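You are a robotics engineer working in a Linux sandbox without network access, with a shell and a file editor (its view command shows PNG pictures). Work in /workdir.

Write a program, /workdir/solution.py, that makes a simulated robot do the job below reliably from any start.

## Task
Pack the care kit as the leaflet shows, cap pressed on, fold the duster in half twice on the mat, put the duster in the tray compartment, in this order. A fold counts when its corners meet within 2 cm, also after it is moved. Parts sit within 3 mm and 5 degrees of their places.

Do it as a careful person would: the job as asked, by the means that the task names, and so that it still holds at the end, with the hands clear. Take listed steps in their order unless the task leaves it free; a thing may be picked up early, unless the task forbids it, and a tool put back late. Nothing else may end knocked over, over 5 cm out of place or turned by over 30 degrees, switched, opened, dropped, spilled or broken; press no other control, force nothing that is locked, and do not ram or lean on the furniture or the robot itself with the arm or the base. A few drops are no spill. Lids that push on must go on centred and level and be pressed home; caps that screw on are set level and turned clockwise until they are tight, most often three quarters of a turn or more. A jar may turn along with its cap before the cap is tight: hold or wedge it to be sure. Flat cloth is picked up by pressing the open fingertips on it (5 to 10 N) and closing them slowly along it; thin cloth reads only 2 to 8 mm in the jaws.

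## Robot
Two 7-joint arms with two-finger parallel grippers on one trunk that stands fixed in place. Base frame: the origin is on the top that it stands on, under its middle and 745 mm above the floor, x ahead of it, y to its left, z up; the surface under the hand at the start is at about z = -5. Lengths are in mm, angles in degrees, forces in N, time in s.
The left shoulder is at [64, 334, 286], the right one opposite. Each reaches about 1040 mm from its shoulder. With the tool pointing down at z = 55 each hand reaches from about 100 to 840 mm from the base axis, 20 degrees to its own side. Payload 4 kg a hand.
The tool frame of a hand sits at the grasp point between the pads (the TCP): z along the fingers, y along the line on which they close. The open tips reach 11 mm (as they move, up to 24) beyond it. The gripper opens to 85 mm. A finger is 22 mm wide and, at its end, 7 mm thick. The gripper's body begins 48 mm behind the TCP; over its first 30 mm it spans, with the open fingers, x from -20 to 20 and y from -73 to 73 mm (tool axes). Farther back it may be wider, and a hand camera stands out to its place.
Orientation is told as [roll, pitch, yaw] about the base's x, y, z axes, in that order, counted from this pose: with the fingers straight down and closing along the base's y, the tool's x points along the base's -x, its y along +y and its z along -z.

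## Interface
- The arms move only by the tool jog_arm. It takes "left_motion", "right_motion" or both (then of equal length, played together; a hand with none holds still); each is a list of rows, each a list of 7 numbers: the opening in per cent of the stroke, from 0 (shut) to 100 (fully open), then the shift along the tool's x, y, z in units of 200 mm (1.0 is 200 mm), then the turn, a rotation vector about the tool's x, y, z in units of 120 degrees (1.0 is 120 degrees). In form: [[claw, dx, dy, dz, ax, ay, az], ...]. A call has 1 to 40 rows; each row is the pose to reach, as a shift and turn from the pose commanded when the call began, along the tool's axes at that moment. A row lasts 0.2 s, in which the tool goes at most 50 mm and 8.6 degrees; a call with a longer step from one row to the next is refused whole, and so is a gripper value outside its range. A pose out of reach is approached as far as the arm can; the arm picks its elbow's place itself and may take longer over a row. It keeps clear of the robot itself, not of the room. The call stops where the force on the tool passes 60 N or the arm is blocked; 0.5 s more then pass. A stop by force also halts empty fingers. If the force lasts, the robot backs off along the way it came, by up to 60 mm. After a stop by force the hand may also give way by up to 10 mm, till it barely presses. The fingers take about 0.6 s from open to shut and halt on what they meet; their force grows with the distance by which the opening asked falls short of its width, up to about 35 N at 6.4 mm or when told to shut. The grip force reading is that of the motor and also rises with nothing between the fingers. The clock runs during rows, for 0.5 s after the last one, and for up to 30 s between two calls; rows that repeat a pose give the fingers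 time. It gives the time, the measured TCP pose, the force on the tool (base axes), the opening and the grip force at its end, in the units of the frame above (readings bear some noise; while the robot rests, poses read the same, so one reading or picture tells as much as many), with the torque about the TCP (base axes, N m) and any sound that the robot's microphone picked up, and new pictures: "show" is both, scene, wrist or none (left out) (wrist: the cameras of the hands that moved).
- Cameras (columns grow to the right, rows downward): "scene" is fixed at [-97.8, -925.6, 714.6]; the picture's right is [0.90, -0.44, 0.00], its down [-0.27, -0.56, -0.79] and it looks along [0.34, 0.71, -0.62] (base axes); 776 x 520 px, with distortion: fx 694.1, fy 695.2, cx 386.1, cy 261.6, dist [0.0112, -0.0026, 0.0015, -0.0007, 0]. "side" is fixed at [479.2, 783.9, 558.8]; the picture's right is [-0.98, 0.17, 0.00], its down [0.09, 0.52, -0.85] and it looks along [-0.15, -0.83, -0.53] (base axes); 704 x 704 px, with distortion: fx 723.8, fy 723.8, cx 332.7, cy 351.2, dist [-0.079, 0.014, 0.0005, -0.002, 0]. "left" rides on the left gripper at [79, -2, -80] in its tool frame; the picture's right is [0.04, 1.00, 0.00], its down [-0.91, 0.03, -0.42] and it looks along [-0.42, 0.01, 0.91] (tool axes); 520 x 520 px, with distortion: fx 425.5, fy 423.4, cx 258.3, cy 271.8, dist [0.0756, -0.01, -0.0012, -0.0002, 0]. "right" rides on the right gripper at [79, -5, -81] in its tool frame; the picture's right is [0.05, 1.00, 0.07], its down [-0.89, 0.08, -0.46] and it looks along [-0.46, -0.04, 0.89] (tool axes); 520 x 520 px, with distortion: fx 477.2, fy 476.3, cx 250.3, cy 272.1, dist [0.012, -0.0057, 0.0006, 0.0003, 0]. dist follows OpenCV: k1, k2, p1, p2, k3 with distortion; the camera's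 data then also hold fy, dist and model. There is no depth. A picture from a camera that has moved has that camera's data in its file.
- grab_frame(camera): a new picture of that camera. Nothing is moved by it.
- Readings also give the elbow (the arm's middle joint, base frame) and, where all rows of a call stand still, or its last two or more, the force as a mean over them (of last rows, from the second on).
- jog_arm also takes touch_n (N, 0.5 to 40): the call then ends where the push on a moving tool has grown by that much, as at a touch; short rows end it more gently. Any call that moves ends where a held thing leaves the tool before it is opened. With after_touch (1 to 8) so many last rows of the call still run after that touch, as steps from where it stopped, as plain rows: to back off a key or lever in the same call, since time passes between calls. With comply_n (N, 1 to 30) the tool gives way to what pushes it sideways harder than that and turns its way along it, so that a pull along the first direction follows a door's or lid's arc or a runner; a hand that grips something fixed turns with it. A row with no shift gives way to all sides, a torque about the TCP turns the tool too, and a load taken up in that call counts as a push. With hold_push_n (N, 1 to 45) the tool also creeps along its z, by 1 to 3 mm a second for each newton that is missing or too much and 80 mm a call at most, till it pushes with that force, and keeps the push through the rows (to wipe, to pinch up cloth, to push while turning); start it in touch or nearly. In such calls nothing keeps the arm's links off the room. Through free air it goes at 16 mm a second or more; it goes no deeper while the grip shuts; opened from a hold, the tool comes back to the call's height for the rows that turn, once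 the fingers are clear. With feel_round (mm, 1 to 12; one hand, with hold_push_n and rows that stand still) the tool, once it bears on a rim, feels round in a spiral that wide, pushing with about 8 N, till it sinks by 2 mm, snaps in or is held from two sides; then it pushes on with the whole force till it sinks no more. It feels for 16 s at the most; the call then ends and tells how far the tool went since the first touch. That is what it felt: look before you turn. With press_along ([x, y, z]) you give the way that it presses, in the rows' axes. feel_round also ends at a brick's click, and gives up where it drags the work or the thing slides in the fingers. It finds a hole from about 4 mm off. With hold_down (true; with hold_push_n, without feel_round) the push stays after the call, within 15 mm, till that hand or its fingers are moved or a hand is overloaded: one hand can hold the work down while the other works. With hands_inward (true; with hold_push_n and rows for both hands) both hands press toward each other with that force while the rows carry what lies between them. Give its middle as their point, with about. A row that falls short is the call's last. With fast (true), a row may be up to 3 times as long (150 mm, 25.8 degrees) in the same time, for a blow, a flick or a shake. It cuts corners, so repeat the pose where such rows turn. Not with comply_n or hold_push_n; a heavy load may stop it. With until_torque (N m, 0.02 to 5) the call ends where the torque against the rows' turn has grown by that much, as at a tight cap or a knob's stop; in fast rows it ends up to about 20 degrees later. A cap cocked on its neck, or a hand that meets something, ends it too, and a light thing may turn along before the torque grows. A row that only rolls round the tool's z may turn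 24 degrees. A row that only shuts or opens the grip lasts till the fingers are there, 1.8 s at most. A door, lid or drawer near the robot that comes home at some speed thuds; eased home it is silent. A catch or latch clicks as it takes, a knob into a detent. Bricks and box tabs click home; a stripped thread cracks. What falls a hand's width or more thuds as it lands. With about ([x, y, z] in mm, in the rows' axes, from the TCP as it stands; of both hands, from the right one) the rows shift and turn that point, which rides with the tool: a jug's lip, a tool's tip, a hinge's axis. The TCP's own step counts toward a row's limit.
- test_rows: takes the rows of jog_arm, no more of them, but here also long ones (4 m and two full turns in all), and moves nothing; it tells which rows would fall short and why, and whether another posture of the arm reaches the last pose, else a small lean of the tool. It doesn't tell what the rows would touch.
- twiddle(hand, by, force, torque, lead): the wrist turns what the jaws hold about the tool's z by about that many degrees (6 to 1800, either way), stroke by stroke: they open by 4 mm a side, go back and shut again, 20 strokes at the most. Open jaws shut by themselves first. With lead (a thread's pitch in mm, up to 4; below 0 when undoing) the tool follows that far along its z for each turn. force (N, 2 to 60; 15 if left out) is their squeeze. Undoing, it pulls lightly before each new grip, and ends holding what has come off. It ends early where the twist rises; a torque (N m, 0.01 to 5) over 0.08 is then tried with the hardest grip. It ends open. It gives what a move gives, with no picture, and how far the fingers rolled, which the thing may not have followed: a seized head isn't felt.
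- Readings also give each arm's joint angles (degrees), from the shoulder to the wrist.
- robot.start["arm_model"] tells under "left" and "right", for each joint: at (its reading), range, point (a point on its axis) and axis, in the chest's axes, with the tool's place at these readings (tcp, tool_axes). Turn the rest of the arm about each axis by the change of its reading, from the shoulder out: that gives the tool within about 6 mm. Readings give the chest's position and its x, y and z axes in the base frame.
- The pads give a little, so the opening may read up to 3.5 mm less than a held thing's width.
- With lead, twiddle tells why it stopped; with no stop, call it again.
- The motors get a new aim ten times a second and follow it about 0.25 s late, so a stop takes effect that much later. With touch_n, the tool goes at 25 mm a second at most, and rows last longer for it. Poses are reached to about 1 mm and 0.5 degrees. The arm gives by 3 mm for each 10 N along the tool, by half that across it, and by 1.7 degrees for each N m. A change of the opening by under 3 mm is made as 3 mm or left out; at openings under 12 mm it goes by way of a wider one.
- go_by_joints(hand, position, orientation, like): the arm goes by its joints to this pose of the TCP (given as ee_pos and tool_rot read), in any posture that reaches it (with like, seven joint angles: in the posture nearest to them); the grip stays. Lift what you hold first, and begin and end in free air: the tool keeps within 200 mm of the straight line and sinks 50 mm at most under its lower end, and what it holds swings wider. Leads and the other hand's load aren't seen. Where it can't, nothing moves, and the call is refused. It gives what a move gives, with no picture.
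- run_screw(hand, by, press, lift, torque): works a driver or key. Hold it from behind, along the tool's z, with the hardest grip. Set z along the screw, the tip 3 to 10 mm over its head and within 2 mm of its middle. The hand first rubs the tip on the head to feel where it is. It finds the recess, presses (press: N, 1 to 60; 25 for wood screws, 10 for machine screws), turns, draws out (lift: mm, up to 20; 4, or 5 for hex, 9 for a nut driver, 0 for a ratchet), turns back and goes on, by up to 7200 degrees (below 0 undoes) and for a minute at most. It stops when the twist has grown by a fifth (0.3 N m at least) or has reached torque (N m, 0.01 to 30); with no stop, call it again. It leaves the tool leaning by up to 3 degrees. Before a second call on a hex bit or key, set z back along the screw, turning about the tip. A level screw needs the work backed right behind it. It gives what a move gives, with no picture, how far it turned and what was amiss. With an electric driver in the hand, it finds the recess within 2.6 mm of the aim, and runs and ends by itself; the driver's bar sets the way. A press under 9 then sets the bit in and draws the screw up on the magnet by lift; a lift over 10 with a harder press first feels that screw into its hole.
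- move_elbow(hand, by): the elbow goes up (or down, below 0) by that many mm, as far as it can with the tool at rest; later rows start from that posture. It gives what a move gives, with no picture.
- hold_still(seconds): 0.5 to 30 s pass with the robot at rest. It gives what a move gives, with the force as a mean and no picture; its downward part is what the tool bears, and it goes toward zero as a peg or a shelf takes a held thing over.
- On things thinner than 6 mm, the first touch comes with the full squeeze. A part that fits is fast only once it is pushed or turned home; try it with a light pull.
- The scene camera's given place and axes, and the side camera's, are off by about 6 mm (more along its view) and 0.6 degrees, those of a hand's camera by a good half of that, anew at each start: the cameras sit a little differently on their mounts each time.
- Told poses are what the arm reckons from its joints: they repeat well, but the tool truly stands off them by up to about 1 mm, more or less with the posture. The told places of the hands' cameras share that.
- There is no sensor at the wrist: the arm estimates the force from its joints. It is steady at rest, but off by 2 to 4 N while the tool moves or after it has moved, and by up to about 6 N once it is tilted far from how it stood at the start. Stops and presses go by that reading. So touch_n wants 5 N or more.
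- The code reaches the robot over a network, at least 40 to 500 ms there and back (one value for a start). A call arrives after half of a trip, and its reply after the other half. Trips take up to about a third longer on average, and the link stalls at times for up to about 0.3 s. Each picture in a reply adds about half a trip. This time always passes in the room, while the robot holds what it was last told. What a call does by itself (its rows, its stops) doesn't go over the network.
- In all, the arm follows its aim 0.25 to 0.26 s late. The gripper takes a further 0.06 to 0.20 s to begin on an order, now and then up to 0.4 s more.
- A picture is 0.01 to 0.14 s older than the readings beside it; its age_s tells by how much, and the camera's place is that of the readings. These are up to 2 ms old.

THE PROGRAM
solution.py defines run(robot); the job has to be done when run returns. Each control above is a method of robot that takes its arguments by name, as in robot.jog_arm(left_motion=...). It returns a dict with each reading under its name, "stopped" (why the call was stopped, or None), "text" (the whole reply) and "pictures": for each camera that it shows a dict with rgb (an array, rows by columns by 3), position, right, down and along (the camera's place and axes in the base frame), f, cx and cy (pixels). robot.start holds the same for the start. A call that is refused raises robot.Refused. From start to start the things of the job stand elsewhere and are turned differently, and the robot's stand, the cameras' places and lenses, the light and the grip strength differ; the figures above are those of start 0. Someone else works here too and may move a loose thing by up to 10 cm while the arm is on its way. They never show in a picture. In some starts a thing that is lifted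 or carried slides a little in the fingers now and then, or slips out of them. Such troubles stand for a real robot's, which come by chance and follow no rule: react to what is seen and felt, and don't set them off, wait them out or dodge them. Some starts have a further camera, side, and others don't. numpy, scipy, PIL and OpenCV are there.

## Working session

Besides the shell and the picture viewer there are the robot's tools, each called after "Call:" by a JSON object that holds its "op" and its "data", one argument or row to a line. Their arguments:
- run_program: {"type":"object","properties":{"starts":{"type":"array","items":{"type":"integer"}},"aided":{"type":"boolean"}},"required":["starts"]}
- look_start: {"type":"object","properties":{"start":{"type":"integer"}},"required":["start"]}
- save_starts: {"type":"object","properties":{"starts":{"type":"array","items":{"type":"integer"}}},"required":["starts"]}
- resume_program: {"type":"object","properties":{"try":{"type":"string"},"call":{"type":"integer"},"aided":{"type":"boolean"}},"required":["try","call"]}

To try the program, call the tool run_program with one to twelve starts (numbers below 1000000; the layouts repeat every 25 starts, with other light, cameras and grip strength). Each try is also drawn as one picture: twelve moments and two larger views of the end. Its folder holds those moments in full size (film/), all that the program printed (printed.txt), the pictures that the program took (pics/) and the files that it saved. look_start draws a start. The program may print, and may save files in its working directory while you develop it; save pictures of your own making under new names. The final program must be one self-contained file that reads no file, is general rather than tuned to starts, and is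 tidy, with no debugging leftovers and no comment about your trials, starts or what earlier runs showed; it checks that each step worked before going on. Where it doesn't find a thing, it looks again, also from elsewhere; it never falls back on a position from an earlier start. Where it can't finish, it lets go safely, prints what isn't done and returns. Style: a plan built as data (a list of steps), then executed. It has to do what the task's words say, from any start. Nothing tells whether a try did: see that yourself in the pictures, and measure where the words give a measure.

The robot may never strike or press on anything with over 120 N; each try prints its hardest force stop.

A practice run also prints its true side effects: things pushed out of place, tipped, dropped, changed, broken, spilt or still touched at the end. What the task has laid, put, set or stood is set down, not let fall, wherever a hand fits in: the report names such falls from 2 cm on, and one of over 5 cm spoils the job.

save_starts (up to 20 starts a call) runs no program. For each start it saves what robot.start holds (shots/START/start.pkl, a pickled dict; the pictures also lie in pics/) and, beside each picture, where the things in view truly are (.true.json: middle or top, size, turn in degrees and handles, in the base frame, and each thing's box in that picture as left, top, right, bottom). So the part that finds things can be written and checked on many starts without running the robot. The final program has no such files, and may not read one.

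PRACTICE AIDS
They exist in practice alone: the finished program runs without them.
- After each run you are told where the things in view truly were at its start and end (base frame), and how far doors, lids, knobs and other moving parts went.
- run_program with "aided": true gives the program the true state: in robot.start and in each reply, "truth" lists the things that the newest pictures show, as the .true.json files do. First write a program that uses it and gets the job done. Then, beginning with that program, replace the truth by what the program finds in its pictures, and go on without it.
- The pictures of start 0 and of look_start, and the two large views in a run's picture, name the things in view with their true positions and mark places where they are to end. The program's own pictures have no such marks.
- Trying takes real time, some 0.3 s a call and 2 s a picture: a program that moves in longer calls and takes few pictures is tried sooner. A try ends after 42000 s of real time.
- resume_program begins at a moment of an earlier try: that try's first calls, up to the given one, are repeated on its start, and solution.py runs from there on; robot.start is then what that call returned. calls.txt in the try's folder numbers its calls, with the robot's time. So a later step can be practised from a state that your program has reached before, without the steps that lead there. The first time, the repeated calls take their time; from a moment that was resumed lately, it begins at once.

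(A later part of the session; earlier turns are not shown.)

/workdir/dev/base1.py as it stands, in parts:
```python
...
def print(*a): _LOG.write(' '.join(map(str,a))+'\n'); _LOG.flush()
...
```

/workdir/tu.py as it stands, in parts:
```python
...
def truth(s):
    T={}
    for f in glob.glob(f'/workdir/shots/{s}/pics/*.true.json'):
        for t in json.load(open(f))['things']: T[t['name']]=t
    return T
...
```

View /workdir/v/m.png

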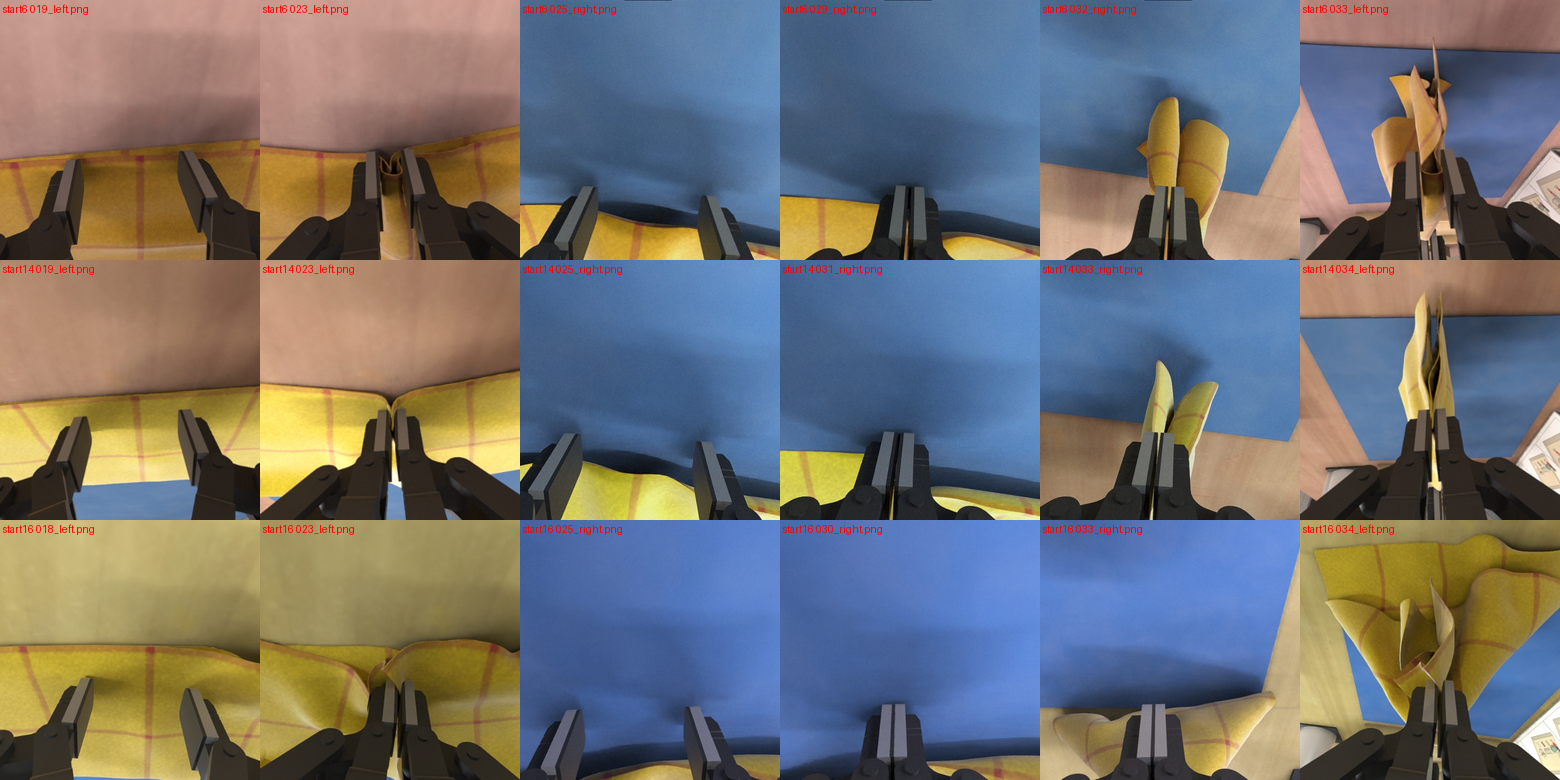

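```bash
cd /workdir && ls && cat dev/base1.py && cat solution.py | tail -120
```

```text
dev
lay.py
lg.sh
mkids.py
mont.py
pics
rows.py
runs
shots
solution.py
start0
truth_all.txt
tu.py
v
import numpy as np, cv2, pickle
from scipy.spatial.transform import Rotation as Rot
DOWN=np.diag([-1.,1.,-1.])
_LOG=open('log.txt','w')
def print(*a): _LOG.write(' '.join(map(str,a))+'\n'); _LOG.flush()
def rpy(r): return Rot.from_euler('xyz',r,degrees=True).as_matrix()@DOWN
def unit(v): v=np.array(v,float); return v/np.linalg.norm(v)
def lean(az,t):
    "wrist leans toward azimuth az by t degrees"
    a=np.radians(az); return Rot.from_rotvec(np.radians(t)*np.array([-np.sin(a),np.cos(a),0])).as_matrix()
def tip(g): return np.sqrt(57.1**2-(g/2-5)**2)-32.6
def azi(v): return np.degrees(np.arctan2(v[1],v[0]))
class B:
    def __init__(s,robot):
        s.r=robot; s.last=robot.start
        s.claw={h:(robot.start[h+'_finger_gap']/.852 if robot.start[h+'_finger_force']<3 else 0) for h in('left','right')}
        s.claw={h:min(100,max(0,v)) for h,v in s.claw.items()}
        s.cmd={h:s.pose(h) for h in('left','right')}; s.n=0
    def pose(s,h): return np.array(s.last[h+'_ee_pos']),rpy(s.last[h+'_tool_rot'])
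    def log(s,hs):
        L=s.last; s.n+=1
        extra=[l for l in L['text'].split('\n') if not l.startswith(('left_','right_','chest','t:','picture')) and 'joints allow' not in l]
        for h in hs: print('#%d t%.1f'%(s.n,L['t']),h[0],'aim',np.round(s.cmd[h][0],1),'at',L[h+'_ee_pos'],L[h+'_tool_rot'],'F',L[h+'_force'],'gap',L[h+'_finger_gap'],L[h+'_finger_force'],'q',[round(x) for x in L[h+'_joint angles']],[e[:90] for e in extra] or '')
    def go(s,paths,step=45,ang=8,hold=0,n=1,**k):
        "paths: {hand:[(p,R[,gap]),...]}"
        hs=list(paths); rows={h:[] for h in hs}
        cur={h:(*s.cmd[h],s.claw[h]) for h in hs}
        for j in range(len(paths[hs[0]])):
            m=n; seg={}
            for h in hs:
                w=paths[h][j]; p,R,c=cur[h]
                q=np.array(w[0],float) if w[0] is not None else p; Q=w[1] if w[1] is not None else R; d=min(100,w[2]/.85) if len(w)>2 else c
                rv=Rot.from_matrix(R.T@Q).as_rotvec(); seg[h]=(q,Q,d,rv)
                m=int(max(m,np.ceil(np.linalg.norm(q-p)/step),np.ceil(np.degrees(np.linalg.norm(rv))/ang)))
            for h in hs:
                p,R,c=cur[h]; q,Q,d,rv=seg[h]
                for i in range(1,m+1): rows[h].append((p+(q-p)*i/m,R@Rot.from_rotvec(rv*i/m).as_matrix(),c+(d-c)*i/m))
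                cur[h]=(q,Q,d)
        for h in hs: rows[h]+=[rows[h][-1]]*hold
        N=len(rows[hs[0]]); show=k.pop('show',None)
        for a in range(0,N,40):
            arg={}
            for h in hs:
                p0,R0=s.cmd[h]
                arg[h+'_motion']=[[float(np.clip(c,0,100)),*map(float,R0.T@(p-p0)/200),*map(float,Rot.from_matrix(R0.T@R).as_rotvec(degrees=True)/120)] for p,R,c in rows[h][a:a+40]]
                p,R,c=rows[h][a:a+40][-1]; s.cmd[h]=(p,R); s.claw[h]=c
            if show and a+40>=N: arg['show']=show
            s.last=s.r.jog_arm(**arg,**k); s.log(hs)
            short='out of reach' in s.last['text']
            if short or s.last['stopped'] or 'hold_push_n' in k or 'comply_n' in k:
                for h in hs: s.cmd[h]=s.pose(h)
            if s.last['stopped'] or short: break
        return s.last
    def duster(s,cam='side'):
        r=s.r.grab_frame(camera=cam); s.n+=1
        for t in r['truth']:
            if t['name']=='duster': print('  duster',t['own_corners'],'top',t['top_z'],'open',t['lies_open']); return np.array(t['own_corners'])

Z=np.array([0,0,1.])
T=lambda p,R,g=0:(p-R[:,2]*tip(g),R,g)
def pinch(b,a,R,G,F=7):
    b.go({h:[T(a[h]+Z*14,R[h],G)] for h in a})
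    b.go({h:[(None,None)] for h in a},hold=7,hold_push_n=F)
    for i in range(3):
        if not b.go({h:[(None,None,0)] for h in a},n=10 if i==0 else 2,hold=1,hold_push_n=F,show='wrist')['stopped']: break
def fold1(b,G=60,side=35,LEAN=20,release=True,F=7,off=0,shift=0):
    NL,NR,FR,FL=[np.array(c) for t in b.r.start['truth'] if t['name']=='duster' for c in t['own_corners']]
    u=unit(FL+FR-NL-NR); v=unit(FL-FR)
    a={'left':(FL+NL)/2-v*side-u*off,'right':(FR+NR)/2+v*side-u*off}; R0=rpy([0,0,azi(u)+90]); d=u
    b.go({'left':[T(a['left']+Z*100,R0,G)]})
    b.go({'right':[([400,-100,300],R0),T(a['right']+Z*100,R0,G)]})
    pinch(b,a,{h:R0 for h in a},G,F)
    a['left']=a['left']+v*3+u*shift; a['right']=a['right']-v*3+u*shift
    b.go({h:[T(a[h]+Z*150,R0),T(a[h]+Z*142-d*100,R0)] for h in a},step=15,hold=3); b.duster()
    b.go({h:[T(a[h]+Z*z+d*x,lean(azi(d),LEAN*f)@R0) for x,z,f in ((-65,108,.1),(-20,70,.4),(20,35,.8),(60,16,1))] for h in a},step=12)
    if not release: return a,u,v
    b.go({h:[T(a[h]+Z*(18+LEAN/3)+d*60,b.cmd[h][1],45)] for h in a},n=4)
    b.go({h:[(b.cmd[h][0]+Z*100+d*20,R0)] for h in a},step=25)
    return b.duster()

def scoop(b,h,e,v,R,L,F=8,tilt=2,out=12):
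    G=L+out; a=e+v*(L-G/2)
    R=lean(azi(-v),tilt)@R
    b.go({h:[T(a+Z*100,R,G),T(a+Z*14,R,G)]})
    b.go({h:[(None,None)]},hold=7,hold_push_n=F)
    b.go({h:[(b.cmd[h][0]+v*G/2,None,0)]},n=16,hold=2,hold_push_n=F,show='wrist')
    return e+v*L

def rz(a): return Rot.from_euler('z',a,degrees=True).as_matrix()
def fold1r(b,G=55,side=22,F=8,LEAN=20,sh=0):
    NL,NR,FR,FL=[np.array(c) for t in b.r.start['truth'] if t['name']=='duster' for c in t['own_corners']]
    u=unit(FL+FR-NL-NR); v=unit(FL-FR); c=(NL+NR+FR+FL)/4; y=azi(u)
    a={'left':(FL+NL)/2-v*side,'right':(FR+NR)/2+v*side}; R0=rpy([0,0,y+270])
    b.go({'left':[([380,200,280],rpy([0,0,135])),T(a['left']+Z*100,R0,G)],'right':[([400,-330,300],rpy([0,0,135])),([380,-150,300],R0)]})
    b.go({'right':[T(a['right']+Z*100,R0,G)]})
    pinch(b,a,{h:R0 for h in a},G,F)
    a['left']=a['left']+v*3; a['right']=a['right']-v*3
    d=-v
    b.go({h:[T(a[h]+Z*150,R0)] for h in a},step=15)
    b.go({h:[T(c+rz(-90*f)@(a[h]-c)+Z*(150-8*f)-d*(110+sh)*f,rz(-90*f)@R0) for f in np.linspace(0,1,19)[1:]] for h in a},step=25,hold=3)
    a={h:c+rz(-90)@(a[h]-c)-d*(10+sh) for h in a}; R0=rz(-90)@R0
    b.go({h:[T(a[h]+Z*z+d*x,lean(azi(d),LEAN*f)@R0) for x,z,f in ((-65,108,.1),(-20,70,.4),(20,35,.8),(60,16,1))] for h in a},step=12)
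    b.go({h:[T(a[h]+Z*(18+LEAN/3)+d*60,b.cmd[h][1],45)] for h in a},n=4)
    b.go({h:[(b.cmd[h][0]+Z*100+d*20,R0)] for h in a},step=25)
    b.go({'left':[(c+v*150+u*80+Z*150,rpy([0,0,y+225])),(c+v*170+Z*150,rpy([0,0,y+270]))],'right':[(c-v*170-u*80+Z*150,rpy([0,0,y+135])),(c-v*170+Z*150,rpy([0,0,y+90]))]})
    return b.duster()
def shut(b,hs,F,**k):
    b.go({h:[(None,None)] for h in hs},hold=7,hold_push_n=F)
    for i in range(3):
        if not b.go({h:[(None,None,0)] for h in hs},n=10 if i==0 else 2,hold=1,hold_push_n=F,**k)['stopped']: break
def snap(b,*cams):
    for c in cams: b.r.grab_frame(camera=c); b.n+=1
def spread(C): return round(max(np.linalg.norm(p-q) for p in C for q in C))
def lay(b,a,R,d,zend,drag,LEAN=0,show=None):
    "a: end tip points"
    pts=[(-150-drag,135,0),(-125-drag,105,.1),(-85-drag,72,.4),(-45-drag,42,.7),(-drag,zend+12,.9),(0,zend,1)]
    b.go({h:[T(a[h]+Z*z+d*x,lean(azi(d),LEAN*f)@R[h]) for x,z,f in pts[:1]] for h in a},step=15,hold=3); b.duster()
    b.go({h:[T(a[h]+Z*z+d*x,lean(azi(d),LEAN*f)@R[h]) for x,z,f in pts[1:]] for h in a},step=12)
def stroke(b,h,q,R,G,dv,F):
    b.go({h:[T(q+Z*8,R,G)]},step=20)
    b.go({h:[(None,None)]},hold=7,hold_push_n=F)
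    b.go({h:[(b.cmd[h][0]+dv,None)]},n=8,hold_push_n=F)
def tips(b,h): p,R=b.pose(h); return p+R[:,2]*tip(0)
def rep(b,name,u,cam='right'):
    r=b.r.grab_frame(camera=cam); b.n+=1
    for t in r['truth']:
        if t['name']=='duster':
            C=np.array(t['own_corners']); D=(C-C.mean(0))@np.c_[u,np.cross(Z,u),Z]
            print('REP',name,'spread',spread(C),np.round(D).astype(int).tolist(),'top',t['top_z'],t['lies_open']); return C
def pat(b,h,q,R,G,F=8):
    b.go({h:[T(q+Z*35,R,G),T(q+Z*8,R,G)]},step=25)
    b.go({h:[(None,None)]},hold=5,hold_push_n=F)
    b.go({h:[T(q+Z*35,R,G)]},step=25)
                cur[h]=(q,Q,d)
        for h in hs: rows[h]+=[rows[h][-1]]*hold
        N=len(rows[hs[0]]); show=k.pop('show',None)
        for a in range(0,N,40):
            arg={}
            for h in hs:
                p0,R0=s.cmd[h]
                arg[h+'_motion']=[[float(np.clip(c,0,100)),*map(float,R0.T@(p-p0)/200),*map(float,Rot.from_matrix(R0.T@R).as_rotvec(degrees=True)/120)] for p,R,c in rows[h][a:a+40]]
                p,R,c=rows[h][a:a+40][-1]; s.cmd[h]=(p,R); s.claw[h]=c
            if show and a+40>=N: arg['show']=show
            s.last=s.r.jog_arm(**arg,**k); s.log(hs)
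            short='out of reach' in s.last['text']
            if short or s.last['stopped'] or 'hold_push_n' in k or 'comply_n' in k:
                for h in hs: s.cmd[h]=s.pose(h)
            if s.last['stopped'] or short: break
        return s.last
    def duster(s,cam='side'):
        r=s.r.grab_frame(camera=cam); s.n+=1
        for t in r['truth']:
            if t['name']=='duster': print('  duster',t['own_corners'],'top',t['top_z'],'open',t['lies_open']); return np.array(t['own_corners'])

Z=np.array([0,0,1.])
T=lambda p,R,g=0:(p-R[:,2]*tip(g),R,g)
def pinch(b,a,R,G,F=7):
    b.go({h:[T(a[h]+Z*14,R[h],G)] for h in a})
    b.go({h:[(None,None)] for h in a},hold=7,hold_push_n=F)
    for i in range(3):
        if not b.go({h:[(None,None,0)] for h in a},n=10 if i==0 else 2,hold=1,hold_push_n=F,show='wrist')['stopped']: break
def fold1(b,G=60,side=35,LEAN=20,release=True,F=7,off=0,shift=0):
    NL,NR,FR,FL=[np.array(c) for t in b.r.start['truth'] if t['name']=='duster' for c in t['own_corners']]
    u=unit(FL+FR-NL-NR); v=unit(FL-FR)
    a={'left':(FL+NL)/2-v*side-u*off,'right':(FR+NR)/2+v*side-u*off}; R0=rpy([0,0,azi(u)+90]); d=u
    b.go({'left':[T(a['left']+Z*100,R0,G)]})
    b.go({'right':[([400,-100,300],R0),T(a['right']+Z*100,R0,G)]})
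    pinch(b,a,{h:R0 for h in a},G,F)
    a['left']=a['left']+v*3+u*shift; a['right']=a['right']-v*3+u*shift
    b.go({h:[T(a[h]+Z*150,R0),T(a[h]+Z*142-d*100,R0)] for h in a},step=15,hold=3); b.duster()
    b.go({h:[T(a[h]+Z*z+d*x,lean(azi(d),LEAN*f)@R0) for x,z,f in ((-65,108,.1),(-20,70,.4),(20,35,.8),(60,16,1))] for h in a},step=12)
    if not release: return a,u,v
    b.go({h:[T(a[h]+Z*(18+LEAN/3)+d*60,b.cmd[h][1],45)] for h in a},n=4)
    b.go({h:[(b.cmd[h][0]+Z*100+d*20,R0)] for h in a},step=25)
    return b.duster()

def scoop(b,h,e,v,R,L,F=8,tilt=2,out=12):
    G=L+out; a=e+v*(L-G/2)
    R=lean(azi(-v),tilt)@R
    b.go({h:[T(a+Z*100,R,G),T(a+Z*14,R,G)]})
    b.go({h:[(None,None)]},hold=7,hold_push_n=F)
    b.go({h:[(b.cmd[h][0]+v*G/2,None,0)]},n=16,hold=2,hold_push_n=F,show='wrist')
    return e+v*L

def rz(a): return Rot.from_euler('z',a,degrees=True).as_matrix()
def fold1r(b,G=55,side=22,F=8,LEAN=20,sh=0):
    NL,NR,FR,FL=[np.array(c) for t in b.r.start['truth'] if t['name']=='duster' for c in t['own_corners']]
    u=unit(FL+FR-NL-NR); v=unit(FL-FR); c=(NL+NR+FR+FL)/4; y=azi(u)
    a={'left':(FL+NL)/2-v*side,'right':(FR+NR)/2+v*side}; R0=rpy([0,0,y+270])
    b.go({'left':[([380,200,280],rpy([0,0,135])),T(a['left']+Z*100,R0,G)],'right':[([400,-330,300],rpy([0,0,135])),([380,-150,300],R0)]})
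    b.go({'right':[T(a['right']+Z*100,R0,G)]})
    pinch(b,a,{h:R0 for h in a},G,F)
    a['left']=a['left']+v*3; a['right']=a['right']-v*3
    d=-v
    b.go({h:[T(a[h]+Z*150,R0)] for h in a},step=15)
    b.go({h:[T(c+rz(-90*f)@(a[h]-c)+Z*(150-8*f)-d*(110+sh)*f,rz(-90*f)@R0) for f in np.linspace(0,1,19)[1:]] for h in a},step=25,hold=3)
    a={h:c+rz(-90)@(a[h]-c)-d*(10+sh) for h in a}; R0=rz(-90)@R0
    b.go({h:[T(a[h]+Z*z+d*x,lean(azi(d),LEAN*f)@R0) for x,z,f in ((-65,108,.1),(-20,70,.4),(20,35,.8),(60,16,1))] for h in a},step=12)
    b.go({h:[T(a[h]+Z*(18+LEAN/3)+d*60,b.cmd[h][1],45)] for h in a},n=4)
    b.go({h:[(b.cmd[h][0]+Z*100+d*20,R0)] for h in a},step=25)
    b.go({'left':[(c+v*150+u*80+Z*150,rpy([0,0,y+225])),(c+v*170+Z*150,rpy([0,0,y+270]))],'right':[(c-v*170-u*80+Z*150,rpy([0,0,y+135])),(c-v*170+Z*150,rpy([0,0,y+90]))]})
    return b.duster()
def shut(b,hs,F,**k):
    b.go({h:[(None,None)] for h in hs},hold=7,hold_push_n=F)
    for i in range(3):
        if not b.go({h:[(None,None,0)] for h in hs},n=10 if i==0 else 2,hold=1,hold_push_n=F,**k)['stopped']: break
def snap(b,*cams):
    for c in cams: b.r.grab_frame(camera=c); b.n+=1
def spread(C): return round(max(np.linalg.norm(p-q) for p in C for q in C))
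def lay(b,a,R,d,zend,drag,LEAN=0,show=None):
    "a: end tip points"
    pts=[(-150-drag,135,0),(-125-drag,105,.1),(-85-drag,72,.4),(-45-drag,42,.7),(-drag,zend+12,.9),(0,zend,1)]
    b.go({h:[T(a[h]+Z*z+d*x,lean(azi(d),LEAN*f)@R[h]) for x,z,f in pts[:1]] for h in a},step=15,hold=3); b.duster()
    b.go({h:[T(a[h]+Z*z+d*x,lean(azi(d),LEAN*f)@R[h]) for x,z,f in pts[1:]] for h in a},step=12)
def stroke(b,h,q,R,G,dv,F):
    b.go({h:[T(q+Z*8,R,G)]},step=20)
    b.go({h:[(None,None)]},hold=7,hold_push_n=F)
    b.go({h:[(b.cmd[h][0]+dv,None)]},n=8,hold_push_n=F)
def tips(b,h): p,R=b.pose(h); return p+R[:,2]*tip(0)
def rep(b,name,u,cam='right'):
    r=b.r.grab_frame(camera=cam); b.n+=1
    for t in r['truth']:
        if t['name']=='duster':
            C=np.array(t['own_corners']); D=(C-C.mean(0))@np.c_[u,np.cross(Z,u),Z]
            print('REP',name,'spread',spread(C),np.round(D).astype(int).tolist(),'top',t['top_z'],t['lies_open']); return C
def pat(b,h,q,R,G,F=8):
    b.go({h:[T(q+Z*35,R,G),T(q+Z*8,R,G)]},step=25)
    b.go({h:[(None,None)]},hold=5,hold_push_n=F)
    b.go({h:[T(q+Z*35,R,G)]},step=25)
IDS= {(570.6, 374.9): 3, (528.6, 386.4): 75, (708.0, 376.0): 175, (540.2, 383.5): 23, (527.7, 387.7): 8, (524.4, 394.9): 225, (651.3, 388.3): 5, (729.5, 411.3): 17, (729.5, 375.7): 26, (722.2, 386.5): 21, (583.3, 384.8): 9, (729.5, 397.5): 2, (662.0, 397.7): 11, (701.0, 399.8): 25, (705.1, 364.7): 13, (722.2, 408.7): 6, (601.5, 380.9): 14, (583.5, 364.7): 19, (659.3, 380.7): 100, (664.4, 404.7): 200, (715.1, 378.7): 24, (546.3, 388.9): 125, (663.8, 396.9): 7, (694.1, 386.1): 0, (550.7, 387.5): 150, (722.2, 382.9): 22, (724.3, 411.3): 20, (708.0, 382.0): 10, (708.0, 391.1): 18, (701.0, 387.8): 15, (629.8, 387.8): 12, (615.3, 373.6): 16, (708.0, 388.9): 50, (558.0, 385.6): 4, (722.2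, 392.6): 1}
def sid(robot):
    p=robot.start['pictures'].get('scene') or robot.grab_frame(camera='scene')['pictures']['scene']
    return IDS.get((p['f'],p['cx']))
def run(robot):
    b=B(robot); S=sid(robot); A,Bh='right','left'
    LE,ins,G={6:(0,-2,55),14:(20,8,55),16:(8,3,52)}[S]
    tr={t['name']:t for t in robot.start['truth']}
    C=np.array(tr['duster']['own_corners']); v=unit(C[3]-C[2]); M=tr['mat']; mc=np.array(M.get('top') or M.get('middle'))
    sh=190+32-((C.mean(0)-mc)@v+66); print('REP sh',sh)
    C=fold1r(b,sh=sh)
    u=unit(C[3]-C[2]); u[2]=0; v=np.cross(Z,u); m=(C[2]+C[3])/2; m[2]-=1; w=-v
    V={'left':rpy([0,0,azi(u)+270]),'right':rpy([0,0,azi(u)+90])}
    RR=lambda h,t: lean(azi(v if h=='left' else w),t)@V[h]
    P=lambda h,s,t: m+w*(s+11*np.cos(np.radians(t))*(1 if h=='left' else -1))+Z*11*np.sin(np.radians(t))
    R={A:RR(A,6),Bh:RR(Bh,LE)}; a={A:P(A,148,6)+Z*3,Bh:P(Bh,ins,LE)}
    b.go({Bh:[T(a[Bh]+Z*80,R[Bh],G),T(a[Bh]+Z*20,R[Bh],G),T(a[Bh]+Z*8,R[Bh],G)]},step=30,show='wrist')
    shut(b,[Bh],8); rep(b,'B',u,Bh)
    R[Bh]=RR(Bh,20); a[Bh]=P(Bh,ins,20)
    b.go({Bh:[T(a[Bh]+Z*6,R[Bh])]},step=8)
    b.go({A:[T(a[A]+Z*80+w*40,R[A],G),T(a[A]+Z*20,R[A],G),T(a[A]+Z*8,R[A],G)]},step=30,show='wrist')
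    shut(b,[A],8); rep(b,'A',u,A)
    d=u; a[A]=a[A]-w*2; a[Bh]=a[Bh]+w*2
    b.go({h:[T(a[h]+Z*150,R[h])] for h in a},step=12); rep(b,'hang',u,A); snap(b,Bh)
```

```bash
cd /workdir && ls runs | tr '\n' ' '; ls runs/020_start14; ls dev; head -c 1500 runs/020_start14/calls.txt; grep -ho "hold_push_n[^,}]*" runs/*/calls.txt | sort | uniq -c
```

```text
003_start0 004_start0 005_start0 007_start0 007_start25 007_start50 007_start75 009_start0 009_start100 009_start125 009_start25 009_start50 009_start75 010_start0 010_start100 010_start125 010_start25 010_start50 010_start75 011_start0 011_start100 011_start125 011_start25 011_start50 011_start75 012_start0 012_start100 012_start125 012_start25 012_start50 012_start75 013_start0 013_start100 013_start125 013_start25 013_start50 013_start75 014_start0 014_start100 014_start125 014_start25 014_start50 014_start75 015_start125 016_start75 017_start0 017_start100 017_start125 017_start25 017_start50 017_start75 018_start0 018_start100 018_start125 018_start25 018_start50 018_start75 019_start0 019_start25 019_start50 019_start75 020_start14 020_start16 020_start6 calls.txt
film
film.png
log.txt
pics
printed.txt
solution.py
base0.py
base1.py
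ids.py
1 7.5 s jog_arm
2 9.9 s jog_arm
3 11.2 s jog_arm
4 13.4 s jog_arm
5 18.5 s jog_arm
6 21.5 s jog_arm
7 27.9 s jog_arm
8 32.6 s jog_arm
9 34.8 s jog_arm
10 36.5 s jog_arm
11 40.0 s jog_arm
12 40.2 s grab_frame
13 43.2 s jog_arm
14 45.6 s jog_arm
15 48.9 s jog_arm
16 49.0 s grab_frame
17 50.0 s jog_arm
18 53.4 s jog_arm
19 55.8 s jog_arm
20 56.9 s jog_arm
21 58.9 s jog_arm
22 59.1 s grab_frame
23 62.7 s jog_arm
24 62.9 s grab_frame
25 63.1 s grab_frame
```

View /workdir/v/m.png

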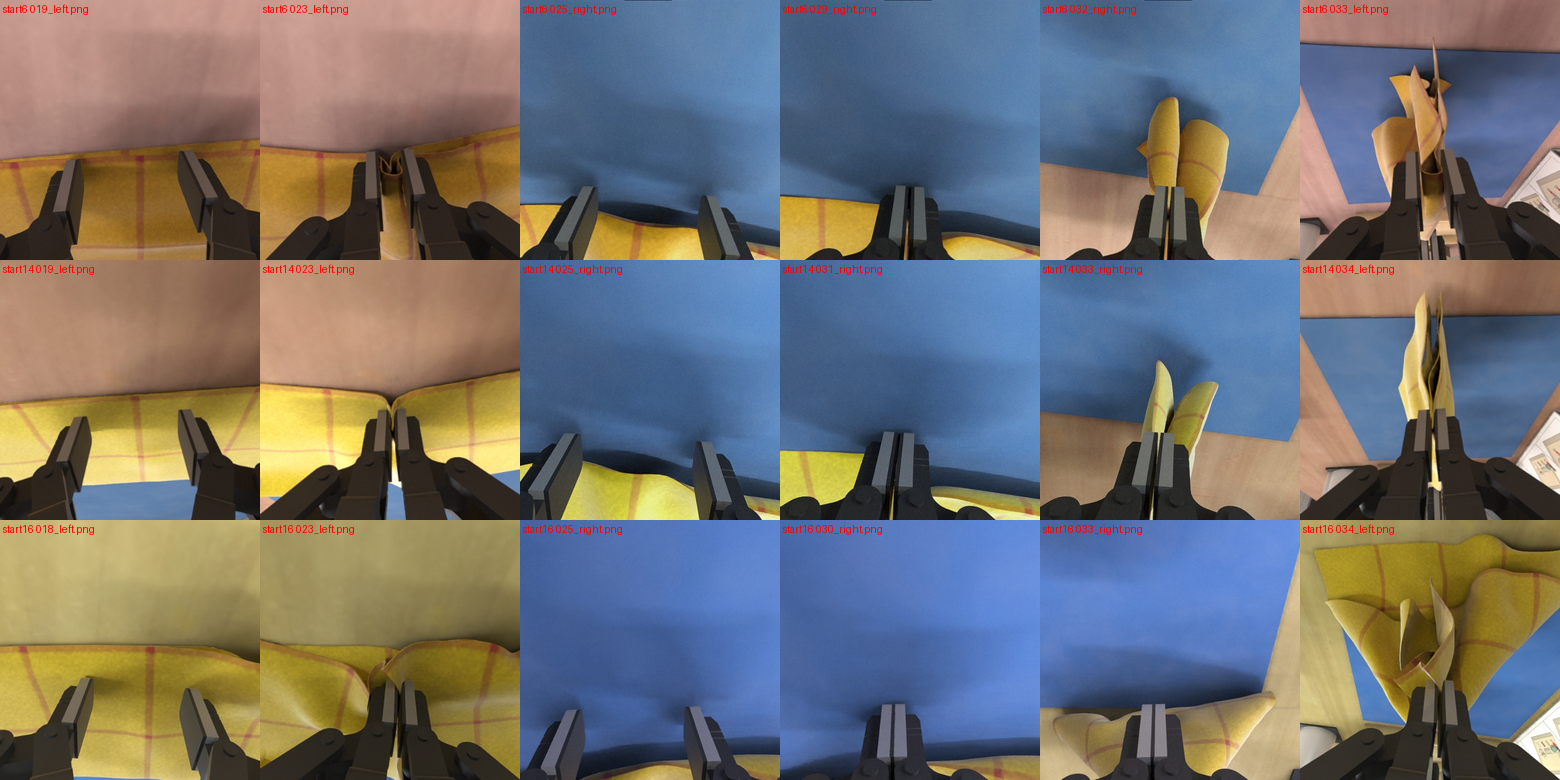

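```bash
cd /workdir && for r in 007 009 010 011 012; do echo "== $r"; sed -n '/^def run/,$p' runs/${r}_start0/solution.py | cut -c1-210 | head -24; done
```

```text
== 007
def run(robot):
    b=B(robot); S=sid(robot)
    G,side,LEAN={0:(60,30,30),25:(70,60,30),50:(60,45,0),75:(80,30,30)}[S]
    print(S,G,side,LEAN)
    NL,NR,FR,FL=b.duster()
    u=unit(FL+FR-NL-NR); v=unit(FL-FR); Z=np.array([0,0,1.])
    T=lambda p,R,g=0:(p-R[:,2]*tip(g),R,g)
    def fold(a,R0,d,first,G):
        if first:
            b.go({'left':[T(a['left']+Z*100,R0,G)]})
            b.go({'right':[([400,-100,300],R0),T(a['right']+Z*100,R0,G)]})
        else: b.go({h:[T(a[h]+Z*100,R0,G)] for h in a})
        b.go({h:[T(a[h]+Z*8,R0,G)] for h in a})
        b.go({h:[(None,None)] for h in a},hold=6,hold_push_n=7)
        b.go({h:[(None,None,0)] for h in a},n=10,hold=3,hold_push_n=7,show='wrist')
        b.go({h:[T(a[h]+Z*165,R0)] for h in a},step=15); b.duster()
        b.go({h:[T(a[h]+Z*135-d*75,R0)] for h in a},step=15,hold=3)
        b.go({h:[T(a[h]+Z*z+d*x,lean(azi(d),LEAN*f)@R0) for x,z,f in ((-50,108,.1),(-10,80,.4))] for h in a},step=10); b.duster()
        b.go({h:[T(a[h]+Z*z+d*x,lean(azi(d),LEAN*f)@R0) for x,z,f in ((30,45,.8),(60,18,1))] for h in a},step=10); b.duster()
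        b.go({h:[T(a[h]+Z*(18+LEAN/3)+d*60,b.cmd[h][1],45)] for h in a},n=4)
        b.go({h:[(b.cmd[h][0]-b.cmd[h][1][:,2]*100,None)] for h in a},step=15,show='wrist')
        return b.duster()
    a={'left':(FL+NL)/2-v*side,'right':(FR+NR)/2+v*side}
    C=fold(a,rpy([0,0,azi(u)+90]),u,True,G)
== 009
def run(robot):
    b=B(robot); S=sid(robot)
    V={0:('near',18),25:('near',36),50:('two',18),75:('scoop',45),100:('scoop',25),125:('push',40)}[S]; print(V)
    if V[0]=='push':
        a,u,v=fold1(b,release=False)
        b.go({'left':[(b.cmd['left'][0]-v*V[1],None)],'right':[(b.cmd['right'][0]+v*V[1],None)]},step=8,show='wrist'); b.duster()
        b.go({h:[(b.cmd[h][0]+Z*6,None,45)] for h in a},n=4)
        b.go({h:[(b.cmd[h][0]+Z*100+u*20,rpy([0,0,100]))] for h in a},step=25,show='wrist'); b.duster()
        return
    C=fold1(b)
    b.go({'right':[([400,-300,300],rpy([0,0,60]))]})
    v=unit(C[0]+C[3]-C[1]-C[2]); v[2]=0; u=np.cross(v,Z); m=C.mean(0); m[2]=0; h='left'
    R=rpy([0,0,azi(u)])
    if V[0] in('near','two'):
        a=m+u*(135-V[1]); b.go({h:[T(a+Z*100,R,65)]}); pinch(b,{h:a},{h:R},65); b.duster()
        b.go({h:[T(a+Z*30,R)]},step=10,show='wrist'); b.duster()
        if V[0]=='near':
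            R1=lean(azi(u),-40)@R
            R1=lean(azi(u),-40)@R
            b.go({h:[T(a+Z*110-u*40,R1),T(a+Z*200-u*70,R1)]},step=12,show='wrist'); b.duster(); b.duster('scene')
        else:
            b.go({h:[T(a+Z*8,R)]},step=10); b.go({h:[T(a+Z*8,R,30)]},n=3)
            a=m+u*68
            b.go({h:[T(a+Z*8,R,30)]},step=10,show='wrist'); b.duster()
== 010
def run(robot):
    b=B(robot); S=sid(robot)
    V={0:(60,25,10,45,1),25:(70,25,10,45,2),50:(60,18,7,45,3),75:(70,25,7,55,1),100:(60,25,5,38,2),125:(52,25,10,55,3)}[S]; print(V)
    C=fold1(b,G=V[0],side=V[1],F=V[2])
    b.go({'right':[([400,-300,300],rpy([0,0,60]))]})
    v=unit(C[0]+C[3]-C[1]-C[2]); v[2]=0; u=np.cross(v,Z); m=C.mean(0); m[2]=0; h='left'
    R=rpy([0,0,azi(u)]); L=V[3]
    e=(C[1]+C[2])/2+u*65; e[2]=0
    scoop(b,h,e,v,R,L)
    c=e+v*139; r=139-L-5; LE={1:45,2:0,3:30}[V[4]]
    arc=lambda f:T(c-v*r*np.cos(np.pi*f)+Z*(0.9*r*np.sin(np.pi*f)+14*f),lean(azi(v),LE*f)@R)
    b.go({h:[arc(f) for f in np.linspace(0,.7,8)[1:]]},step=14); b.duster()
    b.go({h:[arc(f) for f in np.linspace(.7,1,4)[1:]]},step=12,show='wrist')
    p=c+v*r; R1=b.cmd[h][1]
    if V[4]==1:
        b.go({h:[T(p+Z*26,R1,30)]},n=4,show='wrist'); b.go({h:[T(p+Z*40+v*70,R1,30)]},step=10,show='wrist')
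    elif V[4]==2:
        b.go({h:[T(p+Z*14,R1,25)]},n=3,show='wrist'); b.go({h:[T(p+Z*12+v*70,R1,25)]},step=10,show='wrist')
    else:
        b.go({h:[T(p+Z*16,R1,13)]},n=2,show='wrist'); b.go({h:[T(p+Z*16+v*60,R1,13)]},step=10,show='wrist')
    b.go({h:[T(p+Z*80+v*60,R,80),(c+v*70+Z*170,lean(azi(u),15)@R,85)]},show='wrist'); b.duster()
== 011
def run(robot):
    b=B(robot); S=sid(robot)
    off,LE,G,F,ins={0:(4,18,55,8,4),25:(5,18,55,8,6),50:(4,22,50,8,3),75:(4,15,60,5,5),100:(6,18,55,10,5),125:(0,15,55,30,4)}[S]; print((off,LE,G,F,ins))
    C=fold1(b,G=55,side=22,F=8,off=off,shift=-20)
    v=unit(C[3]-C[2]); v[2]=0; u=np.cross(v,Z); m=(C[2]+C[3])/2; m[2]=-1
    k=11*np.cos(np.radians(LE)); up=11*np.sin(np.radians(LE))
    a={'left':m+u*(ins+k)+Z*up,'right':m+u*(139+off-6-k)+Z*up}
    R={'left':lean(azi(-u),LE)@rpy([0,0,azi(u)]),'right':lean(azi(u),LE)@rpy([0,0,azi(u)+180])}
    b.go({'left':[T(a['left']+Z*100+v*60,R['left'],G)],'right':[T(a['right']+Z*100-v*100,R['right'],G)]})
    b.go({h:[T(a[h]+Z*50,R[h],G)] for h in a})
    b.go({h:[T(a[h]+Z*10,R[h],G)] for h in a})
    b.go({h:[T(a[h]+Z*1,R[h],G)] for h in a})
    b.go({h:[(None,None)] for h in a},hold=7,hold_push_n=F,show='wrist')
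    for i in range(3):
        if not b.go({h:[(None,None,0)] for h in a},n=10 if i==0 else 2,hold=1,hold_push_n=F,show='wrist')['stopped']: break
    d=-v
    b.go({h:[T(a[h]+Z*150,R[h]),T(a[h]+Z*142-d*90,R[h])] for h in a},step=15,hold=3); b.duster()
    b.go({h:[T(a[h]+Z*z+d*x,R[h]) for x,z,f in ((-55,108,.1),(-10,70,.4),(30,35,.8),(70,12,1))] for h in a},step=12)
    b.go({h:[(None,None,20)] for h in a},n=3)
    b.go({h:[(b.cmd[h][0]+Z*100,None)] for h in a},step=20); b.duster('left'); b.duster()
== 012
def run(robot):
    b=B(robot); S=sid(robot); LE=18; G=55; A,Bh='right','left'
    mode,p1,p2,p3={0:('tent',60,40,0),25:('tent',80,30,0),50:('tent',40,35,5),75:('stag',10,4,8),100:('stag',18,5,8),125:('tent',60,20,0)}[S]; print(mode,p1,p2,p3)
    C=fold1r(b)
    u=unit(C[3]-C[2]); u[2]=0; v=np.cross(Z,u); m=(C[2]+C[3])/2; m[2]=-1; w=-v
    k=11*np.cos(np.radians(LE)); up=11*np.sin(np.radians(LE))
    R={'left':lean(azi(v),LE)@rpy([0,0,azi(u)+270]),'right':lean(azi(-v),LE)@rpy([0,0,azi(u)+90])}
    a={A:m+w*(139-5-k)+Z*up}
    if mode=='tent':
        a[Bh]=m+w*(p2+k-11)+Z*up
        b.go({A:[T(a[A]+Z*60,R[A],G),T(a[A]+Z*3,R[A],G)],Bh:[T(a[Bh]+Z*90+v*80,R[Bh],G),T(a[Bh]+Z*60+v*80,R[Bh],G)]},step=30)
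        shut(b,[A],8); snap(b,Bh)
        b.go({A:[T(a[A]+Z*p1+w*(np.sqrt(130**2-p1**2)-130),R[A])]},step=10); snap(b,Bh); b.duster()
        b.go({Bh:[T(a[Bh]+Z*50+v*20,R[Bh],65),T(a[Bh]+Z*4,R[Bh],65)]},step=20,show='wrist')
        if p3: shut(b,[Bh],p3)
        else: b.go({Bh:[T(a[Bh]+Z*4,R[Bh],g) for g in np.linspace(60,0,11)]},hold=2)
        a[Bh]=a[Bh]
    else:
        q=m+w*(12+k)+Z*up; a[Bh]=m+w*(p2+k)+Z*up
        b.go({Bh:[T(q+Z*60,R[Bh],G),T(q+Z*4,R[Bh],G)],A:[T(a[A]+Z*90-v*40,R[A],G),T(a[A]+Z*40-v*20,R[A],G)]},step=30)
        b.go({Bh:[(None,None)]},hold=7,hold_push_n=6)
        b.go({Bh:[(b.cmd[Bh][0]+w*p1,None)]},n=6,hold_push_n=6,show='wrist')
        b.go({Bh:[(b.cmd[Bh][0]+Z*15,None),T(a[Bh]+Z*15,R[Bh],G)]},step=8,show='wrist'); b.duster()
        b.go({h:[T(a[h]+Z*3,R[h],G)] for h in a},step=10)
```

```bash
cd /workdir && cat tu.py && python3 -c "
from tu import *
import numpy as np
print(truth(0)['mat'],truth(0)['wooden tray'],truth(0)['leaflet'],truth(0)['duster'],sep='\n')
for s in range(25):
    t=truth(s)
    try:
        M=t['mat']; T=t['wooden tray']; L=t.get('leaflet'); D=np.array(t['duster']['own_corners'])
    except KeyError as e: print(s,e); continue
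    g=lambda o:np.array(o.get('top') or o.get('middle'))[:2]
    yaw=lambda o:(o.get('turn') or o.get('turn_deg'))
    a=np.radians(np.ravel(yaw(M))[-1]+90); u=np.array([np.cos(a),np.sin(a)]); v=np.array([-u[1],u[0]]); B=np.c_[u,v]
    print(s,'mat',g(M),round(np.degrees(a)),'tray',np.round((g(T)-g(M))@B),round(np.ravel(yaw(T))[-1]+90-np.degrees(a)),'leaf',np.round((g(L)-g(M))@B),round(np.ravel(yaw(L))[-1]+90-np.degrees(a)),'dust',np.round((D.mean(0)[:2]-g(M))@B))
"
```

```text
import json,glob,pickle,numpy as np
def truth(s):
    T={}
    for f in glob.glob(f'/workdir/shots/{s}/pics/*.true.json'):
        for t in json.load(open(f))['things']: T[t['name']]=t
    return T
def start(s): return pickle.load(open(f'/workdir/shots/{s}/start.pkl','rb'))
{'name': 'mat', 'top': [373.0, 133.0, -2.0], 'size': [380.0, 350.0], 'yaw': -85.0}
{'name': 'wooden tray', 'centre': [400.0, -171.0, 10.0], 'size': [200.0, 336.0, 30.0], 'yaw': -82.0, 'tilt': 0, 'foot_top_z': [-5.0, 25.0], 'box': [-22, -7, 176, 384]}
{'name': 'leaflet', 'centre': [680.0, -34.0, 128.0], 'size': [420.0, 193.0, 265.0], 'yaw': -85.0, 'tilt': 0, 'foot_top_z': [-5.0, 261.0], 'box': [-21, 368, 425, 549]}
{'name': 'duster', 'centre': [384.0, 146.0, 0.0], 'corners': [[495.0, 305.0, -1.0], [222.0, 251.0, -1.0], [274.0, -15.0, -1.0], [547.0, 39.0, -1.0]], 'top_z': 12.0, 'own_corners': [[222.0, 251.0, -1.0], [274.0, -15.0, -1.0], [547.0, 39.0, -1.0], [495.0, 305.0, -1.0]], 'lies_open': 0.99, 'box': [201, -7, 538, 351]}Traceback (most recent call last):
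  File "<string>", line 12, in <module>
    a=np.radians(np.ravel(yaw(M))[-1]+90); u=np.array([np.cos(a),np.sin(a)]); v=np.array([-u[1],u[0]]); B=np.c_[u,v]
                 ~~~~~~~~~~~~~~~~~~~~^~~
TypeError: unsupported operand type(s) for +: 'NoneType' and 'int'
```

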